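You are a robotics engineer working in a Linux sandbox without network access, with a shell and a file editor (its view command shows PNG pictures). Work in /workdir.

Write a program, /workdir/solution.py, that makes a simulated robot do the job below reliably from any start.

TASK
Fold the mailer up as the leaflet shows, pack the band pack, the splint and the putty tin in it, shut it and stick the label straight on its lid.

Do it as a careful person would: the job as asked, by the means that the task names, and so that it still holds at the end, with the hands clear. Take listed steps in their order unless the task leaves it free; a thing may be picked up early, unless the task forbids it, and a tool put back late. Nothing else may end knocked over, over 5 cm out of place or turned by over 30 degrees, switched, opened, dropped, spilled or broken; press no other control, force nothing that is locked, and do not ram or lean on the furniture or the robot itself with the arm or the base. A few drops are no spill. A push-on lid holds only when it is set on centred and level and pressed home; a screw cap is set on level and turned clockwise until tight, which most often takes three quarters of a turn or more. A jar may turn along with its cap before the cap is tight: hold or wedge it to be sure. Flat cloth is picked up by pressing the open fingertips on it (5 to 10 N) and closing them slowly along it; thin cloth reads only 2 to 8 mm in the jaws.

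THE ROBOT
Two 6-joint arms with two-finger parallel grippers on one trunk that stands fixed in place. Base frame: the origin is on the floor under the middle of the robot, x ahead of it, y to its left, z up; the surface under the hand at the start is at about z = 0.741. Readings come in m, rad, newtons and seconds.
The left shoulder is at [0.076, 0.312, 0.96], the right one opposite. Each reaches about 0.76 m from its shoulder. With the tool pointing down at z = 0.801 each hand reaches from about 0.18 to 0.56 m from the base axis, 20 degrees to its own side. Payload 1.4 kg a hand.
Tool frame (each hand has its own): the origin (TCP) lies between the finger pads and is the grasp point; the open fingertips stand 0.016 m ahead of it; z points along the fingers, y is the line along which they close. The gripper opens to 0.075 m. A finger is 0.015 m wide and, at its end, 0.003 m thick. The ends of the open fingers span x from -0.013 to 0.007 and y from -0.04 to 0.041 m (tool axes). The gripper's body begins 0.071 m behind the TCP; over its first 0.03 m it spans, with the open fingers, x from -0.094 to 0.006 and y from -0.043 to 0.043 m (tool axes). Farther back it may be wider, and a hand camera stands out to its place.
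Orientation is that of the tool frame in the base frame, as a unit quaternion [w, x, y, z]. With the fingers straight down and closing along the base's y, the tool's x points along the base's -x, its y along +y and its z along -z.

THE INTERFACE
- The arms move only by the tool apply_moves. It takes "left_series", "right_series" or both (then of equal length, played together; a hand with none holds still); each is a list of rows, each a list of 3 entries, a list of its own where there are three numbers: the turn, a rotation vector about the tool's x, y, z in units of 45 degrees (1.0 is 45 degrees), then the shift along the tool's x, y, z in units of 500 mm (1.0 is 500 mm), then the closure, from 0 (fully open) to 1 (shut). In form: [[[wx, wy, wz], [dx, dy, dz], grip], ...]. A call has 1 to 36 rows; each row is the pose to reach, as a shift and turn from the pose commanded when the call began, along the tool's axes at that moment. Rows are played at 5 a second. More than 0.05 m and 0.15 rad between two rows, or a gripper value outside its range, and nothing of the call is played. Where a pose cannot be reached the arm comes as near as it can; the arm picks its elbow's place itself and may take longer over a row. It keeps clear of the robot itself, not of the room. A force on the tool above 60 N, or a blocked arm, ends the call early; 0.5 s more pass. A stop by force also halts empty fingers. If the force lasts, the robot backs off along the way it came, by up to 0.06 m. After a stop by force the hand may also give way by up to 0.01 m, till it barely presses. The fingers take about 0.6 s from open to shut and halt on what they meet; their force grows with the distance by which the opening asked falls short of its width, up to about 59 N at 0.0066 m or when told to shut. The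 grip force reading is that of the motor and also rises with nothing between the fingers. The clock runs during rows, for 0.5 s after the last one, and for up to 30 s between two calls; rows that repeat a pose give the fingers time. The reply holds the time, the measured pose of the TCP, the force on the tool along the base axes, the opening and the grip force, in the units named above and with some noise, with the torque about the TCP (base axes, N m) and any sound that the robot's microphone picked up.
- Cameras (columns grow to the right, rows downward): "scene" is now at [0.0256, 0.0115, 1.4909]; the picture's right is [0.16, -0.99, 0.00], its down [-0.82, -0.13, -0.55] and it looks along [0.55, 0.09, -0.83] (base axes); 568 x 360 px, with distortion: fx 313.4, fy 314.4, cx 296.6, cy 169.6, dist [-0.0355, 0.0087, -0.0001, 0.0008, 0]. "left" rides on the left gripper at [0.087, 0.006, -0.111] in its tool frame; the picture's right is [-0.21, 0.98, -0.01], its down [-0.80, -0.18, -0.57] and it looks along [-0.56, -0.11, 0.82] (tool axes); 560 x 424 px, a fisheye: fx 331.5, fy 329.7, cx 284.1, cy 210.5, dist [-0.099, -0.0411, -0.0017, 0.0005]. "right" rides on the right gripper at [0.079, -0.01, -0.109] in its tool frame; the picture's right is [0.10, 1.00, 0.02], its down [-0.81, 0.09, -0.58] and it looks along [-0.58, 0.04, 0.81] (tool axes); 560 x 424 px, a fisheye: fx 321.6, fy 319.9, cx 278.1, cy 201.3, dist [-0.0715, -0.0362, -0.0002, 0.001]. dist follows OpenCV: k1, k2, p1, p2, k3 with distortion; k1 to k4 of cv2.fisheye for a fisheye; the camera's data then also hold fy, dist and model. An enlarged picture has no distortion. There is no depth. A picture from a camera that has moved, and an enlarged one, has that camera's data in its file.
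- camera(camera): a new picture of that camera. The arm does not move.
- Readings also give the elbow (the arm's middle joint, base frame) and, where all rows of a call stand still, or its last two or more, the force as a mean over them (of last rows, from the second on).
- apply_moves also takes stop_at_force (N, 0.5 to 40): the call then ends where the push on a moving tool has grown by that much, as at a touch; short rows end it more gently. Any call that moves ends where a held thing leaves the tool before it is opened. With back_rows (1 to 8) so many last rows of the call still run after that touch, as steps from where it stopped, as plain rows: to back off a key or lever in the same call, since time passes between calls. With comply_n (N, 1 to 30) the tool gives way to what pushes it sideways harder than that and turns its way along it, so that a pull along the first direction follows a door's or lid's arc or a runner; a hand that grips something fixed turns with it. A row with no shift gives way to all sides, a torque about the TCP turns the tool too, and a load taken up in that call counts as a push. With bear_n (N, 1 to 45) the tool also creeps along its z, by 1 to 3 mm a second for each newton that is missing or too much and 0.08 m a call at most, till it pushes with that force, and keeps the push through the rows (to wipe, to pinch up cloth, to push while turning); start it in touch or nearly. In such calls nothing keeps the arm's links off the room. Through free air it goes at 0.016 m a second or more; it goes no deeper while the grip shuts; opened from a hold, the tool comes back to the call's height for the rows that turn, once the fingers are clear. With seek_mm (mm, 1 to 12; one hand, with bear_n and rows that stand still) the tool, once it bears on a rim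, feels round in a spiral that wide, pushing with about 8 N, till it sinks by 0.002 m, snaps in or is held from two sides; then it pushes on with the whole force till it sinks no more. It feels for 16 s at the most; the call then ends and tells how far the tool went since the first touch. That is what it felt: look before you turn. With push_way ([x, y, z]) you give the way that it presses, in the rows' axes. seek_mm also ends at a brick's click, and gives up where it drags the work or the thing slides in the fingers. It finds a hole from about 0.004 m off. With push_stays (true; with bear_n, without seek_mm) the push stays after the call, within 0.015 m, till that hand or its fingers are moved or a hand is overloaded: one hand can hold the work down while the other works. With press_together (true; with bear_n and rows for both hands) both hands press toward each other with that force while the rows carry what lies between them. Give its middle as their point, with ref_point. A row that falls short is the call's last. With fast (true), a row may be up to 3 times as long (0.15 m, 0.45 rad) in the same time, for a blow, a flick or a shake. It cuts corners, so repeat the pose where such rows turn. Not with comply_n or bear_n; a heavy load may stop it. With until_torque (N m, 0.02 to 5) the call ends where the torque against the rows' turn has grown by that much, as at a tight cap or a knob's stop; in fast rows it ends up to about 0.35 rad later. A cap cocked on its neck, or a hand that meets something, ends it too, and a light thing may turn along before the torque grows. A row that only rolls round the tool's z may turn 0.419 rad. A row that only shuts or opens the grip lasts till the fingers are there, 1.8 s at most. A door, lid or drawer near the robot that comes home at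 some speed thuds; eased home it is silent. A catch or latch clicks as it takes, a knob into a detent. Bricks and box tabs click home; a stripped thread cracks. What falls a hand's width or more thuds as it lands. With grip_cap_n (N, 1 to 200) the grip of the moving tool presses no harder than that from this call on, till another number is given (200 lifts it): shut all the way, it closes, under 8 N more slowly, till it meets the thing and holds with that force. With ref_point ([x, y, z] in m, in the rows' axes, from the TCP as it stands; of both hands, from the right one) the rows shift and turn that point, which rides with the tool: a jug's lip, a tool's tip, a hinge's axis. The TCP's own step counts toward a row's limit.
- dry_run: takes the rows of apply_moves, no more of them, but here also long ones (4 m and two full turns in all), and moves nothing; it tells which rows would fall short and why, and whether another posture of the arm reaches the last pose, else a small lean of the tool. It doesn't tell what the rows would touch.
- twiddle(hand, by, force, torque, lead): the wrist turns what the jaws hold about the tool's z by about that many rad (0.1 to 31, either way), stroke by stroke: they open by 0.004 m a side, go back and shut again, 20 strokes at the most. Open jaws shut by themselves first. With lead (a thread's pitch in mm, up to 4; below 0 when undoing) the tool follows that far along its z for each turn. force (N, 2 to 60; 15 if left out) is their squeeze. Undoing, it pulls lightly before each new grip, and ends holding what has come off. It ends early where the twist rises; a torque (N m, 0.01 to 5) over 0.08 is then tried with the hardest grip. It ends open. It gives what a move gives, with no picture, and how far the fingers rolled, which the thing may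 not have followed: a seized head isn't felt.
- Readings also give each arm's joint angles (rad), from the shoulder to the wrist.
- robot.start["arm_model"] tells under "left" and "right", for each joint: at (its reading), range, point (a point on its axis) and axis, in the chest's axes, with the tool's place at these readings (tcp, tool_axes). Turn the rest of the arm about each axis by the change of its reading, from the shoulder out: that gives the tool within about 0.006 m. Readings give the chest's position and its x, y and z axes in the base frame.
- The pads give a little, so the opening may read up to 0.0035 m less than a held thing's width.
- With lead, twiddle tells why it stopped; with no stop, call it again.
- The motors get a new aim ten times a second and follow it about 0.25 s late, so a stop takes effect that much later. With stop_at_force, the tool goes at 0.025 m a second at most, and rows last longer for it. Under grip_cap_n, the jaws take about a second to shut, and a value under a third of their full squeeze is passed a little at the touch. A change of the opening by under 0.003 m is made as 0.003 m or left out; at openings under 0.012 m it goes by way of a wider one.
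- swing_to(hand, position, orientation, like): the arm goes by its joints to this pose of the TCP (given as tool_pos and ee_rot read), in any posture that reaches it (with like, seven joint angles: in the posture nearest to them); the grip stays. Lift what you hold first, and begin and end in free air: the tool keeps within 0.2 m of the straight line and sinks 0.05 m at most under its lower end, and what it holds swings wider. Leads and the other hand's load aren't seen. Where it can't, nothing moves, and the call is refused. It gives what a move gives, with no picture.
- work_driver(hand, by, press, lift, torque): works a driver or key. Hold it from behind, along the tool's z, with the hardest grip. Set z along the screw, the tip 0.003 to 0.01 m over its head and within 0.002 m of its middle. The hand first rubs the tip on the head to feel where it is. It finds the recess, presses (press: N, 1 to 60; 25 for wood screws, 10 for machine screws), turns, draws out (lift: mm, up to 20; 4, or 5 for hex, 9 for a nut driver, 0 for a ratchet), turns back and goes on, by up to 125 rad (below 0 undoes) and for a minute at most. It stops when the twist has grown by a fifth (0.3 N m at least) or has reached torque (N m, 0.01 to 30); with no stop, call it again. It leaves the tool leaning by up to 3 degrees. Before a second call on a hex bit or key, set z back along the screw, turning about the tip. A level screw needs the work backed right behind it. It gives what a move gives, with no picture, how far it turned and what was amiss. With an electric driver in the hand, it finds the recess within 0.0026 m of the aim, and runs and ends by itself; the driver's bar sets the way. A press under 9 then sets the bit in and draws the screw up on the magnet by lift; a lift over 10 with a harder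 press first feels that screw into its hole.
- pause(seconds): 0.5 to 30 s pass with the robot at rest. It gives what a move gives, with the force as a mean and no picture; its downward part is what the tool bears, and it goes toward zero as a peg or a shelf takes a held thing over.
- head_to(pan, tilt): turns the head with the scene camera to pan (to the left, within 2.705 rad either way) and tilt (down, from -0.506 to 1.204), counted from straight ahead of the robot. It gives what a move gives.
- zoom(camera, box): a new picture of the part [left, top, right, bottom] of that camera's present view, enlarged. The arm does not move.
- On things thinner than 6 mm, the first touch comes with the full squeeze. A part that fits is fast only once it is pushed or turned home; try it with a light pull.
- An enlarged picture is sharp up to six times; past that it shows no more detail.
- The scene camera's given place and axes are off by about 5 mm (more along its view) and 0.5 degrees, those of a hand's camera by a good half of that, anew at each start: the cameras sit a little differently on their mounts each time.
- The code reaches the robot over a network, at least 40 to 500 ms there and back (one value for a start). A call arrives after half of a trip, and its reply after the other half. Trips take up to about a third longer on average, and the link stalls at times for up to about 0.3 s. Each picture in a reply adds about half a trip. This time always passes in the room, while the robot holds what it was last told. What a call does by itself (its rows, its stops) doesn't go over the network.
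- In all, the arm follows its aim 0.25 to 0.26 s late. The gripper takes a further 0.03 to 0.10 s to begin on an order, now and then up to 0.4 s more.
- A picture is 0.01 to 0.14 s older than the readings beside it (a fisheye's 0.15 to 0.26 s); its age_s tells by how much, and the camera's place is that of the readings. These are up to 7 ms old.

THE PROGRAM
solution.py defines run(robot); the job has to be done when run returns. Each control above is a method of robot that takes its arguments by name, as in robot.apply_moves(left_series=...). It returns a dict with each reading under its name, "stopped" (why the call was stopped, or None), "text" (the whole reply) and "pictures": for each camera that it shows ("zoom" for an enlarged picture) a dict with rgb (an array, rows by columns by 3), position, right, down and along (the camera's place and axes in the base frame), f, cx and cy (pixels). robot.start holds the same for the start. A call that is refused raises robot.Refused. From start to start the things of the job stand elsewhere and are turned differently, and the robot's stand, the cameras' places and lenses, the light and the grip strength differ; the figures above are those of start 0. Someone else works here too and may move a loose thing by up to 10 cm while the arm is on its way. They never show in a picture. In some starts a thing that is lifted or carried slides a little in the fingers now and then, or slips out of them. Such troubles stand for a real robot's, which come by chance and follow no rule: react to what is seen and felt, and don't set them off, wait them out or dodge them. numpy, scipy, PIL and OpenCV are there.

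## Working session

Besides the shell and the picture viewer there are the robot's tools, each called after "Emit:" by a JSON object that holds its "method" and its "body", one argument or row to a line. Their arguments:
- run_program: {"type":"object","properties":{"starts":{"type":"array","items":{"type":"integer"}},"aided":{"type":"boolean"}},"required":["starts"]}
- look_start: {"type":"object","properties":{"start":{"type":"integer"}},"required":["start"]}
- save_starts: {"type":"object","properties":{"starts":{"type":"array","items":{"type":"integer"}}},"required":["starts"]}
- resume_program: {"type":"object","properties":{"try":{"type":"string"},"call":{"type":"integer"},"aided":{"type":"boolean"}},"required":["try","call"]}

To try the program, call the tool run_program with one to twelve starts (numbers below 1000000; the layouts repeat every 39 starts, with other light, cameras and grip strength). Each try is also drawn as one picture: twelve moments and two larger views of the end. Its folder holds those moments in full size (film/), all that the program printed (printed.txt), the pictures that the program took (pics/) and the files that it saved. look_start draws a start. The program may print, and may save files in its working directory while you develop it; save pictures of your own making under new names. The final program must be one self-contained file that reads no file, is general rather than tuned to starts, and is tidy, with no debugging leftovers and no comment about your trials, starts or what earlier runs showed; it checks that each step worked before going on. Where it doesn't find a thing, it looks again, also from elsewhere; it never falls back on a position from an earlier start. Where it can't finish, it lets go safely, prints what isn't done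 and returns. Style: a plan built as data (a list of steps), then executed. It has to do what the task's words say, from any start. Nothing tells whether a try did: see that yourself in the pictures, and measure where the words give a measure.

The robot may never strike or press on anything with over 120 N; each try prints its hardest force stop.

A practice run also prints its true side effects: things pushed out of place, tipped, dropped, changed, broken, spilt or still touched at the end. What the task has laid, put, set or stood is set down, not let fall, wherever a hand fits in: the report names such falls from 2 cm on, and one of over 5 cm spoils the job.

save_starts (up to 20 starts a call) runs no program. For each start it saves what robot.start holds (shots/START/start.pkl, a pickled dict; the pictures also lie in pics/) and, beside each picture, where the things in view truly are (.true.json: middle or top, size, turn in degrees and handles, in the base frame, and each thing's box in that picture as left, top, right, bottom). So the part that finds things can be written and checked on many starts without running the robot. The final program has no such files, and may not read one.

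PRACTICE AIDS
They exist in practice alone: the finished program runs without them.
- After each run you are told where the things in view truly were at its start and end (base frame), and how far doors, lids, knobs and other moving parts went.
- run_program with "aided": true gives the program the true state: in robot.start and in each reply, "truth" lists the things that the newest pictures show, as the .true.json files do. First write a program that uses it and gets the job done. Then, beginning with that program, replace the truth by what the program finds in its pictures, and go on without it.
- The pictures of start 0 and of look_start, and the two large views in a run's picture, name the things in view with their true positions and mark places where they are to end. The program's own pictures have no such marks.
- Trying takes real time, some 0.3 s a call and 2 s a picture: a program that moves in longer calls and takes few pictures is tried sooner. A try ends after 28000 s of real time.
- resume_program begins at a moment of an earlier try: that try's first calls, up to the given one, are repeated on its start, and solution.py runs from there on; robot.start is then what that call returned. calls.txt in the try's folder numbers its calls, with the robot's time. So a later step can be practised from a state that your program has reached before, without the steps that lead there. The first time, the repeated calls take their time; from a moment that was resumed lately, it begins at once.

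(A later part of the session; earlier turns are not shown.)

```bash
cd /workdir && wc -l src/*.py exp/dev.py && cat b.sh r.sh && cat src/plan.py
```

```text
    71 src/blank.py
   262 src/core.py
   296 src/fold.py
    70 src/label.py
   204 src/look.py
   415 src/motion.py
   153 src/pack.py
    92 src/plan.py
   126 src/shut.py
   238 src/sight.py
   187 src/slide.py
   167 src/survey.py
   258 src/work.py
   187 exp/dev.py
  2726 total
cd /workdir; cat src/core.py src/blank.py src/sight.py src/survey.py src/motion.py src/look.py src/work.py src/fold.py src/pack.py src/slide.py src/shut.py src/label.py src/plan.py > clean.py
if [ "$1" = clean ]; then cp clean.py solution.py; else cat clean.py exp/dev.py ${1:+exp/$1.py} > solution.py; fi; python3 -m py_compile solution.py
# sh r.sh RUN CALL EXP : builds a resuming solution.py
cd /workdir; sh b.sh $3; python3 tools/res.py $1 $2 >> solution.py; python3 -m py_compile solution.py


# ---------------------------------------------------------------- the plan

@dataclass
class Step:
    what: str
    action: Callable  # takes the bench and the number of earlier attempts
    measure: Callable  # takes the bench and tells how far the step has got
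    goal: float = 0.5
    kept: float = 0.5  # what will do once it is done, or has been tried three times
    stand: Stand = None
    tries: int = 5


def crease(*names):
    return lambda bench: sum(bench.angles[name] for name in names)


def achieved(what):
    return lambda bench: what in bench.achieved


FLAT = Stand(0.4, ((26, -135, 40), (-32, -135, 40)))
BY_THE_WING = Stand(0.385, ((-165, 192, 50), (-225, 185, 55), (-270, 175, 50)), ((-70, 240, 120), (70, 240, 120)))
OPEN = Stand(0.395)
BY_THE_SIDE = {hand: Stand(0.41, ((SIDE[hand] * 255, 0, 70),)) for hand in HANDS}
TRAY = Stand(0.41)

PLAN = [
    Step("find the things", survey, achieved("survey")),
    *[Step(f"gauge the {hand} hand", partial(calibrate, hand=hand), achieved(f"{hand} hand")) for hand in HANDS],
    Step("prise up the front wall", prise_front, crease("front"), 10, 8, FLAT),
    Step("lift the front wall", partial(raise_front, over=137), crease("front"), 58, 46, OPEN),
    Step("prise up the lid", prise_wing, crease("left wing", "back"), 7, 6, BY_THE_WING),
    Step("lift the lid", lift_back, crease("back"), 36, 33, BY_THE_WING),
    Step("stand the back wall up", raise_back, crease("back"), 85, 68, OPEN),
    Step("straighten the left wing", straighten_wing,
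         lambda bench: 0 if "left side" in bench.achieved else -bench.angles["left wing"], -22, -24, OPEN),
    Step("stand the front wall up", partial(raise_front, over=161), crease("front"), 86, 72, OPEN),
    *[Step(f"turn in the {ear}", partial(fold_ear, ear=ear), crease(ear), 65, 45, OPEN)
      for ear in ("left back ear", "left front ear", "right back ear", "right front ear")],
    *[step for hand in HANDS for step in (
        Step(f"prise up the {hand} side", partial(prise_side, hand=hand), crease(*side_panels(hand)[:3]), 10, 8, BY_THE_SIDE[hand]),
        Step(f"raise the {hand} side", partial(raise_side, hand=hand), crease(f"{hand} outer"), 30, 25, BY_THE_SIDE[hand]))],
    *[Step(f"lock the {hand} side", partial(lock_side, hand=hand), achieved(f"{hand} side"), stand=TRAY, tries=7) for hand in HANDS],
    *[Step(f"pack the {name}", partial(pack, name=name), achieved(name), stand=replace(TRAY, rehearsed=False), tries=9)
      for name in ITEMS],
    Step("bend the lid's wings", bend_wings, lambda bench: min(bench.angles[f"{hand} wing"] for hand in HANDS), 35, 25, TRAY),
    Step("fold the tuck flap", fold_tuck, crease("tuck"), 85, 65, TRAY),
    *[Step(f"fold the {hand} wing", partial(fold_wing, hand=hand), crease(f"{hand} wing"), 85, 78, TRAY) for hand in HANDS],
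    Step("shut the lid", shut_lid, achieved("lid"), stand=TRAY),
    Step("stick the label on", stick_label, achieved("label")),
]


def perform(bench, step, attempt):
    """One attempt at a step, and a look at what came of it."""
    bench.whim = bench.random.normal(0, 0.3 * min(attempt // 2, 2), (3, 3))
    for arm in bench.arms.values():
        arm.wariness *= bool(attempt)
    try:
        if step.stand:
            bring_to(bench, attempt, step.stand, step.action)
        step.action(bench, attempt)
        bench.step_back()
    except Trouble as trouble:
        print(f"Could not {step.what}: {trouble}.")
        bench.recover()
    if step.stand:
        with contextlib.suppress(Trouble):
            find_mailer(bench)


def execute(bench, plan):
    """Always works on the first step that is not done; gives the steps that are left."""
    while True:
        left = [step for step in plan if step.measure(bench) < (step.kept if step.what in bench.passed else step.goal)]
        bench.passed |= {step.what for step in plan[:plan.index(left[0]) if left else None]}
        if not left or bench.attempts[left[0].what] >= left[0].tries:
            return left
        step = left[0]
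        (bench.passed.add if bench.attempts[step.what] == 2 else bench.passed.discard)(step.what)
        perform(bench, step, bench.attempts[step.what])
        bench.attempts[step.what] += 1


def run(robot):
    bench = Bench(Rig(robot))
    left = execute(bench, PLAN)
    bench.recover()
    print("Not done: " + "; ".join(step.what for step in left) if left else "Done.")
```

```bash
cd /workdir && cat src/fold.py
```

```text
# ---------------------------------------------------------------- strokes that fold

LEANS = (42, 30, 18, 8)


def prising(panel, hinge, out, radius, top, push, lift, tilt):
    """Stops that raise a flat flap: a finger lands beside its edge, pushes on it and takes it up by friction."""
    hinge, crease = np.array([*hinge, 0.0]), np.cross(out, EZ)
    tilts = np.tile(np.arange(-42, 43, 7), 2)
    costs = ((tilts - tilt) / (20 if tilt else 40)) ** 2
    # The pad's lowest corner has to lead: else it is a ramp that rides over the card.
    turns = (rot(np.outer(np.sign(tilts), EZ) * -9 * DEG) @ rot(-crease * 12 * DEG) @ rot(np.outer(tilts, out) * DEG)
             @ np.repeat([axes(-EZ, crease), axes(-EZ, -crease)], len(tilts) // 2, 0))

    def stop(angle, reach, push=0.0, up=0.0, height=0.0, speed=0.08):
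        return touch(hinge + rot(crease * angle * DEG) @ out * reach + EZ * height, EZ, lambda _: costs,
                     out, turns, closure=0, force=up * EZ - push * rot(crease * 0.7 * angle * DEG) @ out,
                     without=(panel,), speed=speed, grasps=1e3 * np.arange(len(turns)))

    return ([stop(0, radius + 8, height=18), stop(0, radius + 8), stop(0, radius + 8, 0, -4),
             stop(0, radius + 1, 7, -4, speed=0.035), stop(0, radius + 1, push, -2, speed=0.04),
             stop(0, radius + 1, push, 0, speed=0.02)]
            + [stop(a, radius + 1, push, lift * min(1, a / 12), speed=0.01 + a / 2000) for a in np.linspace(0, top, 6)[1:]]
            + [stop(top - 8, radius + 2, speed=0.15), stop(top - 15, radius + 18)])


def crease_push(panel, angles, radius, length=200):
    """About the force that holds a panel at its angle, at a distance (mm) from a crease of some length."""
    return folded(angles)[panel][:3, 2] * (0.45 + 0.006 * angles[panel]) * length / radius


def shovel_turns(way, spread=(-20, -10, 0, 10, 20), slopes=(27, 33)):
    """Orientations in which the lower finger is a flat wedge that points along a level way."""
    return np.array([axes(heading * math.cos(slope * DEG) - EZ * math.sin(slope * DEG), side * np.cross(heading, EZ))
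                     for heading in rot(np.outer(spread, EZ) * DEG) @ unit(way) for slope in slopes for side in (1, -1)])


def eased(stops):
    """The same stops backwards, with the push fading out."""
    return [replace(stop, force=np.array(stop.force) * share)
            for stop, share in zip(stops[::-1], np.linspace(0.7, 0, len(stops)))]


def back_lifting(hand):
    """Stops that slide the lower of the open fingers under a wing, past its crease, and lift lid and back wall."""
    s = SIDE[hand]
    more = dict(closure=0, without=("lid", f"{hand} wing"))
    entry = [touch((s * x, 192, z), EZ, near(2, (-s, 0, 0), 50), -EZ, shovel_turns((-s, 0.2, 0)),
                   force=-s * push * EX, speed=0.05, **more)
             for x, z, push in ((162, 22, 0), (158, 1, 0), (120, 1, 0), (101, 1, 1.5))]

    def stop(angle, x=78):
        angles = {"back": angle, "lid": 5 + angle / 20}
        place, across = folded(angles)["lid"], rot(EX * min(angle, 100) * DEG) @ EZ
        return touch(apply(place, np.array([s * x, 192, 0]) * MM) / MM, -place[:3, 2],
                     both(near(2, (-s, 0.1, -0.4), 36), near(1, across, 50, True)), -across,
                     angles=angles, force=crease_push("back", angles, 130) - s * EX, **more)

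    lift = [stop(6, 94)] + [stop(angle) for angle in (10, 22, 36, 50, 65, 80, 95, 110)]
    return entry + lift + eased([stop(50, 170)] + lift[4:-1])


def back_pressing(hand, now, over):
    """Stops that bend the standing back wall far over with shut fingers, so that it springs back upright."""
    def stop(angle, off=0):
        angles = {"back": angle, "lid": min(2, 1.9 * (155 - angle))}  # the lid comes to lie on the front wall
        x, y = np.interp(angle, (55, 100), (80, 25)), np.interp(angle, (45, 100), (185, 134))
        return behind("lid", SIDE[hand] * x, y, angles, near(2, (-SIDE[hand], 0, -1), 75), off, speed=0.05,
                      force=crease_push("back", angles, y - 62) * np.clip((angle - now) / 50, 0, 1),
                      without=(f"{hand} wing",) if angle < 65 else ())

    way = [stop(now, 25)] + [stop(angle) for angle in np.linspace(now, over, 6)]
    return way + eased([stop(92, 28)] + [stop(angle) for angle in np.linspace(92, over, 5)[:-1]])


def leaning(out, lean, skews=(-12, 0, 12)):
    """Orientations whose fingers close across a crease and lean outward from it, with their costs."""
    crease, tilts = np.cross(out, EZ), np.tile(np.arange(-56, 57, 8), 2)
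    turns = (rot(-crease * lean * DEG) @ rot(np.outer(tilts, out) * DEG)
             @ np.repeat([axes(-EZ, crease), axes(-EZ, -crease)], len(tilts) // 2, 0))
    return (np.vstack([rot(EZ * skew * DEG) @ turns for skew in skews]),
            np.concatenate([(tilts / 45) ** 2 + abs(skew) / 30 for skew in skews]))


def rearing(panel, edge, out, way, back, lean, length, depth):
    """Stops that put a leaning finger under the raised edge of a panel and take it through a list of creases.

    back: the creases on the way back, as the card follows the finger. length: of the crease; depth: of the finger, in mm.
    """
    crease, (turns, costs) = np.cross(out, EZ), leaning(out, lean)
    costs += ((42 - lean) / 45) ** 2

    def stop(angles, off=0.0, high=0.0):
        place, slope = folded(angles)[panel], sum(angles.values())
        point = apply(place, np.array([*edge, 0]) * MM) / MM - depth * rot(crease * max(slope, 90 - lean) * DEG) @ out
        point = np.maximum(point, (-np.inf, -np.inf, 1)) + off * out + high * EZ
        rise = min(90 - slope, lean + 12) * DEG
        size = (0.45 + 0.006 * max(angles.values())) * length / np.interp(slope + lean, (70, 90), (40, 46))
        size *= np.clip((slope - sum(way[0].values())) / 20, 0, 1) / math.sin(slope * DEG + rise)
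        return touch(point, EZ if slope < 40 else -place[:3, 2], lambda _: costs, out, turns, angles=angles,
                     force=size * (EZ * math.sin(rise) - out * math.cos(rise)), without=tuple(angles), speed=0.05,
                     closure=closure_for(np.interp(slope, (60, 120), (75, 23 + depth))))

    return ([stop(way[0], 22, 20), stop(way[0], 14)] + [stop(angles) for angles in way]
            + eased([stop(back[-1], 20, 5)] + [stop(angles) for angles in back[::-1]]))


def front_turning(x, now, over, lean):
    way, back = np.linspace(now, over, 9), np.linspace(over, 0.62 * (over - 8), 5)[1:]
    return rearing("front", (x, -124.5), -EY, *([{"front": a} for a in part] for part in (way, back)), lean, 200, 17)


def ear_turning(ear, angles, over):
    """Stops that swing an ear far into the box with shut fingers."""
    hand, wall, _ = ear.split()
    now = angles[ear]

    def stop(angle, off=0):
        then = {**angles, ear: angle}
        y = np.interp(angle, (0, 70, 130), (73, 79, 71)) * (1 if wall == "back" else -1)
        return behind(ear, SIDE[hand] * 146, y, then, near(2, (-SIDE[hand], 0.2, -1.2), 60),
                      off, force=crease_push(ear, then, 46, 57) * np.clip((angle - now) / 50, 0, 1), speed=0.05)

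    way = [stop(now, 16)] + [stop(angle) for angle in np.linspace(now, over, 7)]
    return way + eased([stop(75, 20)] + [stop(angle) for angle in np.linspace(75, over, 5)[:-1]])


def ear_pressing(ear, angles):
    """Stops that set shut fingertips across an ear's top edge and draw it down to the floor: its wall stands upright."""
    hand, wall, _ = ear.split()
    turns = TURNS[(np.abs(TURNS[:, 0, 0]) > 0.75) & (np.abs(TURNS[:, 2, 0]) < 0.2) & (TURNS[:, 2, 2] < -0.5)]

    def stop(angle, high=0.0, press=0.0):
        place = folded({**angles, wall: angle})[ear]
        point = apply(place, np.array([SIDE[hand] * 125, 120 if wall == "back" else -120, 1.5]) * MM) / MM
        return touch(point + high * EZ, EZ, both(near(2, -EZ, 70), near(0, EX, 45, True)), None, turns, angles={wall: angle}, force=-press * EZ,
                     without=(ear,), speed=0.04, grasps=1e3 * np.arange(len(turns)))

    now = angles[wall]
    return [stop(now, 22), stop(now, 0, 2), stop(now, 0, 6), stop(92, 0, 8), stop(88, 3), stop(86, 25)]


def side_panels(hand):
    return tuple(f"{hand} {name}" for name in ("outer", "top", "inner", "front ear", "back ear"))


def side_angles(hand, outer, rolled):
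    """The creases of a side wall whose inner part is rolled so far."""
    top = np.interp(rolled, (0, 68, 117, 180), (0, 54, 78, 90))
    return dict(zip(side_panels(hand), (outer, top, rolled - top)))


def side_rolling(hand, y, angles):
    """Stops that roll the inner wall over with one finger, while the other bears up the outer wall."""
    s, outer, inner = SIDE[hand], f"{hand} outer", f"{hand} inner"
    now = np.array([angles[outer], rolled(angles, hand)])

    def stop(raised, rolled, off=0):
        then = {**side_angles(hand, raised, rolled), "back": 93}
        places = folded(then)
        high, radius = np.interp(rolled, (90, 170), (46, 27)), np.interp(raised + rolled, (120, 200, 260), (20, 34, 38))
        point = apply(places[inner], np.array([s * (173.1 + radius), y, -off]) * MM) / MM
        span = point - apply(places[outer], np.array([s * (103.2 + high), y, 0]) * MM) / MM
        turns, costs = leaning(s * EX, min(50, math.atan2(span[2], -s * span[0]) / DEG), (0,))
        share = np.clip((raised - now[0]) / (88 - now[0]), 0, 1)
        return touch(point, -places[inner][:3, 2], lambda _: costs, -s * EX, turns, angles=then, speed=0.03,
                     closure=closure_for(min(46, np.linalg.norm(span)) + off), without=side_panels(hand),
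                     force=share * np.array([-2.4 * s, 0, -np.interp(raised + rolled, (150, 200, 270), (0, 3, 1.5))]))

    upright = 86, max(now[1], 98)
    way = [*np.linspace(now, upright, 4), *np.linspace(upright, (88, 152), 4)[1:]]
    return [stop(*now, 20)] + [stop(*pair) for pair in way]


def side_seating(hand, stations):
    """Stops with the jaws astride the rolled wall: the inner finger pushes it outward and the palm presses its ridge."""
    s, turns = SIDE[hand], axes((0.04 * SIDE[hand], 0.71, -0.7), (0.03 * SIDE[hand], -1, -1))[None]
    return [touch((s * x, y, z), -s * EX, None, -s * EX, turns, angles={**side_angles(hand, 90, 180), "back": 92}, speed=0.05,
                  closure=closure_for(opening), without=side_panels(hand), force=(s * push, 0.15 * press, -press),
                  at=PALM if press > 5 else TIP) for x, y, z, opening, push, press in stations]


def side_raising(hand, angles, lean):
    outer, roll = angles[f"{hand} outer"], rolled(angles, hand)
    way = [(outer, roll), *np.linspace((outer + 10, roll + 10), (86, roll + 25), 5), (88, 70)]
    back = np.linspace((88, 60), (46, 36), 4)
    return rearing(f"{hand} inner", (SIDE[hand] * 233.7, 0), SIDE[hand] * EX,
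                   *([side_angles(hand, *pair) for pair in part] for part in (way, back)), lean, 75, 28)


# ---------------------------------------------------------------- steps that fold

def prise(bench, hand, panel, hinge, out, radius, top, lift, spots, attempt, tilt=0):
    stroke = bench.plan(hand, prising(panel, hinge, out, radius, top, 5 + lift + 1.5 * (attempt % 3), lift, tilt))
    bench.hold(spots, stroke, press=25)
    bench.angles[panel] = top / 2
    for _ in range(2):
        bench.play(bench.begin(stroke)[:-2])
        caught = np.linalg.norm(bench.short_of(stroke[:-2])) < 0.024
        if caught:
            bench.settle(stroke[:-2], 3, 2)
            bench.rig.wait(3)
        bench.play(stroke[-2:])
        if caught:
            return


def bend_over(bench, stroke, dwell=8):
    """Plays a stroke, staying a while before its last five stops, so that the crease takes the bend."""
    bench.play(stroke[:-5])
    bench.settle(stroke[:-5])
    bench.rig.wait(dwell)
    bench.play(stroke[-5:])
    bench.angles.update(stroke.stops[-1].angles)


def prise_front(bench, attempt):
    prise(bench, "left", "front", (26, -61.5), -EY, 63, 45, 4.2, [(x, 10) for x in (56, 64, 72, 82)], attempt, 42)


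def raise_front(bench, attempt, over):
    stroke = bench.plan("left", *(front_turning(-32, bench.angles["front"], over + 5 * bool(attempt), lean) for lean in LEANS))
    bench.hold([(x, 25) for x in (20, 40, 60, 120)], stroke, press=20)
    bend_over(bench, bench.begin(stroke))


def prise_wing(bench, attempt):
    prise(bench, "left", "left wing", (-92.2, 192), -EX, 53.5, 35, 2.7, [(45, 195), (45, 175)], attempt)


def lift_back(bench, attempt):
    stroke = bench.plan("left", back_lifting("left"))
    bench.hold([(55, 0), (62, -12), (80, -12), (80, -26)], stroke, press=20)
    bend_over(bench, bench.begin(stroke), 5)


def raise_back(bench, attempt):
    stroke = bench.plan("left", back_pressing("left", bench.angles["back"], 161 + 5 * bool(attempt)))
    bench.hold([(120, -15), (135, -15)], stroke)
    bend_over(bench, bench.begin(stroke))


def fold_ear(bench, attempt, ear):
    hand = ear.split()[0]
    stroke = bench.plan(hand, ear_turning(ear, bench.angles, 142))
    bench.hold([(-SIDE[hand] * x, 0) for x in (30, 55, 75)], stroke, press=14)
    bend_over(bench, bench.begin(stroke), 5)


def prise_side(bench, attempt, hand):
    s = SIDE[hand]
    prise(bench, hand, f"{hand} inner", (s * 170, 0), s * EX, 63.7, 48, 2.4, [(-s * x, 0) for x in (25, 45)], attempt)


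def raise_side(bench, attempt, hand):
    stroke = bench.plan(hand, *(side_raising(hand, bench.angles, lean) for lean in LEANS))
    bench.hold([(-SIDE[hand] * x, 0) for x in (25, 45)], stroke, press=18)
    bend_over(bench, bench.begin(stroke), 5)


def stand_walls(bench):
    """Draws sagging front and back walls upright by their ears, which else stand too high for the side walls."""
    sagging = [wall for wall in ("front", "back") if bench.angles[wall] < 84.5 and not bench.locked_creases()]
    for wall in sagging:
        stroke = bench.plan("right", ear_pressing(f"right {wall} ear", bench.angles))
        bench.play(bench.begin(stroke)[:-2])
        bench.rig.wait(3)
        bench.play(stroke[-2:])
        bench.angles[wall] = 86
    if sagging:
        bench.step_back()
        find_mailer(bench)


def lock_side(bench, attempt, hand):
    """Rolls the inner wall into the box and presses on its ridge ever harder, till its tabs click."""
    stand_walls(bench)
    way_in = side_seating(hand, [(86, 21, 30, 34, 3.5, 2), (95, 23, 22, 20, 4, 2), (95, 23, 17, 15, 5, 6)])
    way_out = side_seating(hand, [(95, 23, 19, 18, 1, 0), (82, 20, 30, 44, 0, 0), (78, 12, 100, 70, 0, 0)])
    stroke = bench.plan(hand, side_rolling(hand, 14, bench.angles) + way_in + way_out)
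    bench.hold([(-SIDE[hand] * x, y) for x in (25, 45, 10) for y in (0, 25)], stroke, press=18)
    bench.play(bench.begin(stroke)[:-len(way_out)])
    bench.rig.heard = ""
    with contextlib.suppress(Trouble):
        for stop in side_seating(hand, [(95, 23, 17, wide, 6, press) for press in (12, 18, 23, 28, 10, 22, 32, 40) for wide in (11, 14.5)]):
            if "click" not in bench.rig.heard:
                bench.play(Stroke(hand, [stop], bench.mailer @ stop.poses))
    bench.play(stroke[-len(way_out):])
    bench.angles.update(side_angles(hand, *((90, 180) if "click" in bench.rig.heard else (52, 105))))
    if "click" in bench.rig.heard:
        bench.step_back()
        find_mailer(bench)
        if bench.angles[f"{hand} outer"] > 82:
            bench.achieved.add(f"{hand} side")
```

```bash
cd /workdir && cat src/work.py src/blank.py
```

```text
# ---------------------------------------------------------------- working on the mailer

ROUGH_TABLE_HEIGHT = 0.741
BRACE = np.array([0.45, 0.45, 0])
DRAWN_BACK = pose(None, -0.065 * EZ)
PARKED = {hand: pose(axes(-EZ, -EX), (0.27, -0.45 * SIDE[hand], 1.0)) for hand in HANDS}


@dataclass
class Stroke:
    """Stops with the tool poses chosen for them."""

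    hand: str
    stops: list
    poses: np.ndarray
    cost: float = 0.0

    def __getitem__(self, part):
        return Stroke(self.hand, self.stops[part], self.poses[part])


class Bench:
    """The robot together with what is known of the things on the table."""

    def __init__(self, rig):
        self.rig, self.arms, self.eyes = rig, rig.arms, Eyes(rig)
        self.mailer = level(0.4, 0, ROUGH_TABLE_HEIGHT, 0)
        self.seen = {name: 0.0 for name in PANELS}  # the creases as they were last measured
        self.angles = dict(self.seen)  # and as they should be by now
        self.edge = self.table_hue = self.label = None
        self.things, self.items = {}, {}  # points to keep clear of; the things to pack
        self.holds, self.clamps = {}, set()
        self.achieved = set()  # what was heard or checked and is not looked at again
        self.passed, self.attempts = set(), Counter()  # of the plan's steps
        self.random = np.random.default_rng(0)
        self.whim = np.zeros((3, 3))  # a liking for other postures, after a failure

    def inland(self, points):
        """How far points are behind the table's near edge."""
        return points[..., 0] - self.edge[0] - self.edge[1] * points[..., 1]

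    def put(self, name, item):
        self.items[name], self.things[name] = item, box_points(item.place, item.size)

    def shift(self, mailer):
        """Takes note of a new pose of the mailer, and of what is packed in it."""
        for name in self.achieved & set(ITEMS):
            self.put(name, replace(self.items[name], place=mailer @ inverse(self.mailer) @ self.items[name].place))
        self.mailer = mailer

    def rehearse(self, action, mailer, items=()):
        """Whether an action gets as far as its first move, with the mailer at a pose and only these loose things about."""
        def plan(hand, *choices):
            stroke = Bench.plan(trial, hand, *choices)
            trial.room(hand).route(PARKED[hand], stroke.poses[0], stroke.stops[0].closure, self.random)
            return stroke

        def halt(*_):
            raise StopIteration

        trial = copy.copy(self)
        trial.mailer, trial.plan, trial.travel = mailer, plan, halt
        trial.things = {name: cloud for name, cloud in self.things.items() if name in items or name not in ITEMS}
        try:
            action(trial, 0)
        except Trouble:
            return False
        except StopIteration:
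            pass
        return True

    def locked_creases(self):
        """The creases that need not be measured: all of the untouched blank or the shut box, and those of locked sides."""
        if not any(self.angles.values()) or "lid" in self.achieved:
            return dict(self.angles)
        return {name: angle for hand in HANDS if f"{hand} side" in self.achieved
                for name, angle in zip(side_panels(hand), (89.6, 80, 99, 89.5, 89.5))}

    def room(self, hand, angles=None, without=(), other=None):
        """The room for a hand, with the other arm where it is, or at the given poses and closure."""
        points = [apply(self.mailer, raised_points({**self.angles, **(angles or {})}, without))]
        points += [cloud for name, cloud in self.things.items() if name not in without]
        arm = self.arms[OTHER[hand]]
        return Room(self.arms[hand], self.mailer[2, 3], np.vstack(points),
                    whole_arm(arm.hand, *(other or ([arm.at, arm.aim], arm.closure))))

    def plan(self, hand, *choices):
        """The best of several lists of stops, as a stroke. The other arm is taken to be out of the way."""
        found, trouble, other = [], None, (PARKED[OTHER[hand]], 1.0)
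        for stops in choices:
            stops = [replace(stop, costs=stop.costs + np.sum(stop.poses[:, :3, :3] * self.whim, (1, 2))) for stop in stops]
            try:
                found.append((*plan_stroke(self.mailer, stops, (self.room(hand, stop.angles, stop.without, other)
                                                                for stop in stops)), stops))
            except Trouble as error:
                trouble = error
        if not found:
            raise trouble
        poses, cost, stops = min(found, key=lambda entry: entry[1])
        return Stroke(hand, stops, poses, cost)

    def travel(self, hand, goal, closure=1.0):
        """Takes a hand through free air to a pose."""
        self.let_go(hand)
        arm = self.arms[hand]
        joints = self.room(hand).route(arm.aim, goal, min(closure, arm.closure), self.random)
        if not self.rig.follow(hand, joints, closure):
            raise Trouble(f"the {hand} hand was stopped on its way")

    def begin(self, stroke):
        """Travels to a stroke's first stop and gives the rest of it."""
        self.travel(stroke.hand, stroke.poses[0], stroke.stops[0].closure)
        return stroke[1:]

    def pushed(self, stroke, extra=0.0):
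        return [pushing(stroke.hand, T, self.mailer[:3, :3] @ stop.force + extra, stop.at)
                for stop, T in zip(stroke.stops, stroke.poses)]

    def play(self, *strokes, extra=0.0):
        """Plays a stroke, or two together; a hand that holds the mailer braces against the push."""
        paths = {stroke.hand: [(T, stop.closure) for stop, T in zip(stroke.stops, self.pushed(stroke, extra))]
                 for stroke in strokes}
        stops = strokes[0].stops
        for hand, (T, force) in self.holds.items():
            paths[hand] = [pushing(hand, T, force - self.mailer[:3, :3] @ (BRACE * stop.force)) for stop in stops]
        if not self.rig.move(paths, [stop.speed for stop in stops]):
            raise Trouble("a hand was stopped in its stroke")

    def short_of(self, stroke):
        return apply(stroke.poses[-1], TIP) - apply(self.arms[stroke.hand].at, TIP)

    def settle(self, stroke, most=4.0, repeats=3):
        """At a stroke's last stop, pushes on harder or softer (by so many newtons at most) till the tips are there."""
        way, extra = unit(np.diff(apply(stroke.poses[-2:], TIP), axis=0)[0]), 0.0
        for _ in range(repeats):
            lag = self.short_of(stroke) @ way
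            if abs(lag) > MM:
                extra = np.clip(extra + 220 * lag, -most / 2, most)
                self.play(stroke[-1:], extra=extra * way)

    def home_in(self, hand, goal, within=0.8 * MM):
        """In free air, makes up for what the tool falls short of a pose."""
        arm = self.arms[hand]
        for _ in range(3):
            lag = apply(goal, TIP) - apply(arm.at, TIP)
            if not within < np.linalg.norm(lag) < 0.012:
                break
            self.rig.move({hand: [pose(None, 0.7 * lag) @ arm.aim]})

    def tip(self, hand):
        """Where the fingertips are in the mailer's frame, in mm."""
        return apply(inverse(self.mailer) @ self.arms[hand].at, TIP) / MM

    def holding_pose(self, hand, stop, strokes, press):
        """The best of a stop's poses for a hand that has to leave room for these strokes."""
        stops = [stop for stroke in strokes for stop in stroke.stops]
        poses = np.vstack([[*stroke.poses, *self.pushed(stroke)] for stroke in strokes])
        room = self.room(hand, without=stop.without, other=(poses, min(stop.closure for stop in stops)))
        swept = [raised_points({**self.angles, **passed.angles}, stop.without) for passed in stops]
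        room.points = np.vstack([room.points, apply(self.mailer, np.vstack(swept))])
        room.points = room.points[np.unique((room.points / 0.01).round(), axis=0, return_index=True)[1]]
        brace = -BRACE * max((stop.force for stop in stops), key=lambda force: math.hypot(*force[:2]))
        return plan_stroke(self.mailer, [replace(stop, force=brace - press * EZ)], [room])[0][0]

    def bear_down(self, hand, T, press):
        force = -press * EZ * 0.165 / max(0.165, gap(T, pushing(hand, T, -press * EZ))[0])
        for force in np.outer((1, 0.8, 0.6), force):
            self.holds[hand] = T, force
            if self.rig.move({hand: [pushing(hand, T, force * share) for share in (0, 0.2, 0.45, 0.7, 1)]},
                             [0.07, 0.1, 0.16, 0.16, 0.16]):
                return
        raise Trouble(f"the {hand} hand cannot hold the mailer down")

    def hold(self, spots, *strokes, press=16, height=3):
        """Pins the mailer down at one of the spots with the shut tips of the hand that these strokes leave free."""
        hand = OTHER[strokes[0].hand]
        like = near(2, (-0.25 * SIDE[hand], 0.15, -1), 45)
        T = self.holding_pose(hand, either([touch((*spot, height), EZ, like) for spot in spots]), strokes, press)
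        self.travel(hand, pose(None, 0.02 * EZ) @ T)
        self.bear_down(hand, T, press)

    def clamp(self, hand, T, press):
        """Holds the mailer by a panel."""
        self.travel(hand, T @ DRAWN_BACK, closure_for(44))
        self.rig.move({hand: [T]})
        self.home_in(hand, T, 2 * MM)
        self.rig.grip(hand, 1)
        self.clamps.add(hand)
        self.bear_down(hand, T, press)

    def let_go(self, hand):
        if hand in self.holds:
            T, force = self.arms[hand].at, self.holds.pop(hand)[1]
            away = [pose(None, 0.025 * EZ) @ T]
            if hand in self.clamps:
                self.clamps.remove(hand)
                away = [(goal, closure_for(44)) for goal in (T, T, T, T @ DRAWN_BACK)]
            self.rig.move({hand: [pushing(hand, T, force * share) for share in (0.7, 0.45, 0.2, 0)] + away}, 0.16)

    def step_back(self):
        """Takes both hands out of the head camera's way."""
        for hand in sorted(HANDS, key=lambda hand: hand in self.holds):
            if gap(self.arms[hand].aim, PARKED[hand])[0] > 0.01:
                self.travel(hand, PARKED[hand])

    def recover(self):
        """After trouble: takes the force off both hands, opens them a little, draws them back and parks them."""
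        self.holds, self.clamps = {}, set()
        for _ in range(3):
            with contextlib.suppress(Trouble):
                for hand, arm in self.arms.items():
                    if gap(arm.at, PARKED[hand])[0] > 0.03:
                        self.rig.come_to_rest(hand)
                        arm.load, loose = 0.0, closure_for(min(75, arm.opening / MM + 14 * (arm.opening > 1.5 * MM)))
                        self.rig.grip(hand, loose, grip_cap_n=200)
                        ways = arm.at @ pose(None, self.random.normal(0, 0.015, (40, 3))) @ DRAWN_BACK
                        ways = pose(None, 0.015 * EZ) @ ways
                        self.rig.move({hand: [ways[np.argmax(self.room(hand).clearance(ways, loose))]]})
                return self.step_back()


def on_panel(name, x, y, angles, off=0, **more):
    """A stop with the fingertips on a panel's outside, at a place of the flat blank (mm), or so far off it."""
    place = folded(angles)[name]
    return touch(apply(place, np.array([x, y, -off]) * MM) / MM, -place[:3, 2], angles=angles, **more)


FINGER_EDGES = np.array([(x, side * (2.5 + 0.37 * back), 16 - back) for back in range(0, 50, 4)
                         for x in (7, -9 - 1.27 * back) for side in (-1, 1)]) * MM


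def behind(name, x, y, angles, like, off=0, **more):
    """A stop with shut fingers laid on a panel's outside, their tips over a place of the flat blank (mm)."""
    place, outline = folded(angles)[name], PANELS[name][3]
    costs = like(TURNS)
    turns = place[:3, :3].T @ TURNS[np.isfinite(costs)]
    flat = pose(turns, np.array([x, y, 0]) * MM - turns @ TIP)
    points = apply(flat, FINGER_EDGES)
    over = np.all((points[..., :2] > outline.min(0)[:2]) & (points[..., :2] < outline.max(0)[:2]), -1)
    depth = np.where(over, points[..., 2], 0).max(1)
    flat[:, 2, 3] -= depth + off * MM
    return Stop(place @ flat, costs[np.isfinite(costs)] + ((points[..., 2].max(1) + depth) / 0.03) ** 2, angles, **more)


def astride(name, x, y, angles, bends, ways, **more):
    """A stop with a finger on each face of a panel and the tips at a place of the flat blank (mm).

    bends: what the panel's own crease may be; ways: where the tool may point, in degrees from the blank's x.
    """
    ways = np.asarray(ways, float) * DEG
    turns = np.array([axes(z, s * np.cross(EZ, z)) for s in (1, -1) for z in rot(np.outer(ways, EZ)) @ EX])
    flat = pose(turns, np.array([x, y, 1.5]) * MM - turns @ TIP)
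    poses = np.vstack([folded({**angles, name: bend})[name] @ flat for bend in bends])
    costs = np.repeat(((np.array(bends) - np.mean(bends)) / 40) ** 2, len(flat))
    return Stop(poses, costs, angles, grasps=np.tile(1e3 * np.concatenate([ways, ways + 10]), len(bends)),
                **{"without": (name,), **more})

# ---------------------------------------------------------------- the mailer
# Its frame: origin under the middle of its floor, x to its right, y toward its lid, z up.

CARD = 3 * MM
HUB = np.array([0, 58, 0]) * MM  # the middle of the flat blank


def _both_sides(half):
    return half + [(-x, y) for x, y in reversed(half) if x]


def _panels():
    """name: (parent, point on the crease, axis that folds it up, outline), for the flat blank in mm."""
    ear = [(100, 65), (153.5, 65), (157, 68.5), (157, 106), (132.5, 119.5), (100, 122)]
    panels = {
        "floor": (None, (0, 0), (1, 0), _both_sides([(103.2, -61.5), (103.2, 61.5)])),
        "front": ("floor", (0, -61.5), (-1, 0),
                  _both_sides([(0, -114), (7.5, -117), (10.5, -124.5), (100, -124.5), (100, -61.5)])),
        "back": ("floor", (0, 61.5), (1, 0), _both_sides([(100, 61.5), (100, 124.5)])),
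        "lid": ("back", (0, 124.5), (1, 0), _both_sides([(92.2, 124.5), (92.2, 244)])),
        "tuck": ("lid", (0, 244), (1, 0),
                 _both_sides([(87.3, 244), (87.3, 278), (84.5, 289), (76.5, 297), (65.5, 300)])),
    }
    side = {
        "front ear": ("front", 100, [(x, -y) for x, y in reversed(ear)]),
        "back ear": ("back", 100, ear),
        "outer": ("floor", 103.2, [(103.2, -61.5), (166.4, -62.3), (166.4, 62.3), (103.2, 61.5)]),
        "top": ("outer", 166.4, [(166.4, -58), (173.1, -58), (173.1, 58), (166.4, 58)]),
        "inner": ("top", 173.1, [(173.1, -58), (233.7, -55.5), (233.7, 55.5), (173.1, 58)]),
        "wing": ("lid", 92.2, [(92.2, 126.5), (99, 127), (110, 131.5), (128, 148), (145.7, 176.5),
                               (145.7, 217.5), (92.2, 236.5)]),
    }
    for hand, s in (("left", -1), ("right", 1)):
        for name, (parent, crease, outline) in side.items():
            panels[f"{hand} {name}"] = (f"{hand} {parent}" if parent in side else parent, (s * crease, 0),
                                        (0, -s), [(s * x, y) for x, y in outline[::s]])
    return {name: (parent, np.array([*point, 1.5]) * MM, np.array([*axis, 0.0]),
                   np.array([(x, y, 1.5) for x, y in outline]) * MM)
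            for name, (parent, point, axis, outline) in panels.items()}


PANELS = _panels()


def folded(angles):
    """For each panel, the motion that takes it from the flat blank to where these creases (degrees) put it."""
    places = {None: np.eye(4)}
    for name, (parent, point, axis, _) in PANELS.items():
        angle = angles.get(name, 0.0)
        places[name] = places[parent] @ about(point, axis * angle * DEG) if angle else places[parent]
    return places


def _cover(outline):
    """Points spread over a panel."""
    low, high = outline.min(0), outline.max(0)
    grid = [(x, y, low[2]) for x in np.arange(low[0] + 0.012, high[0], 0.016)
            for y in np.arange(low[1] + 0.012, high[1], 0.016)
            if cv2.pointPolygonTest(outline[:, :2].astype(np.float32), (x, y), True) > 0.005]
    return np.vstack([outline, along_outline(outline, 0.01)[0], np.reshape(grid, (-1, 3))])


PANEL_POINTS = {name: _cover(panel[3]) for name, panel in PANELS.items()}


def raised_points(angles, without=()):
    """Points of the panels that stand off the table."""
    places = folded(angles)
    points = np.vstack([apply(places[name], PANEL_POINTS[name]) for name in PANELS if name not in without])
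    return points[points[:, 2] > 5 * MM]
```

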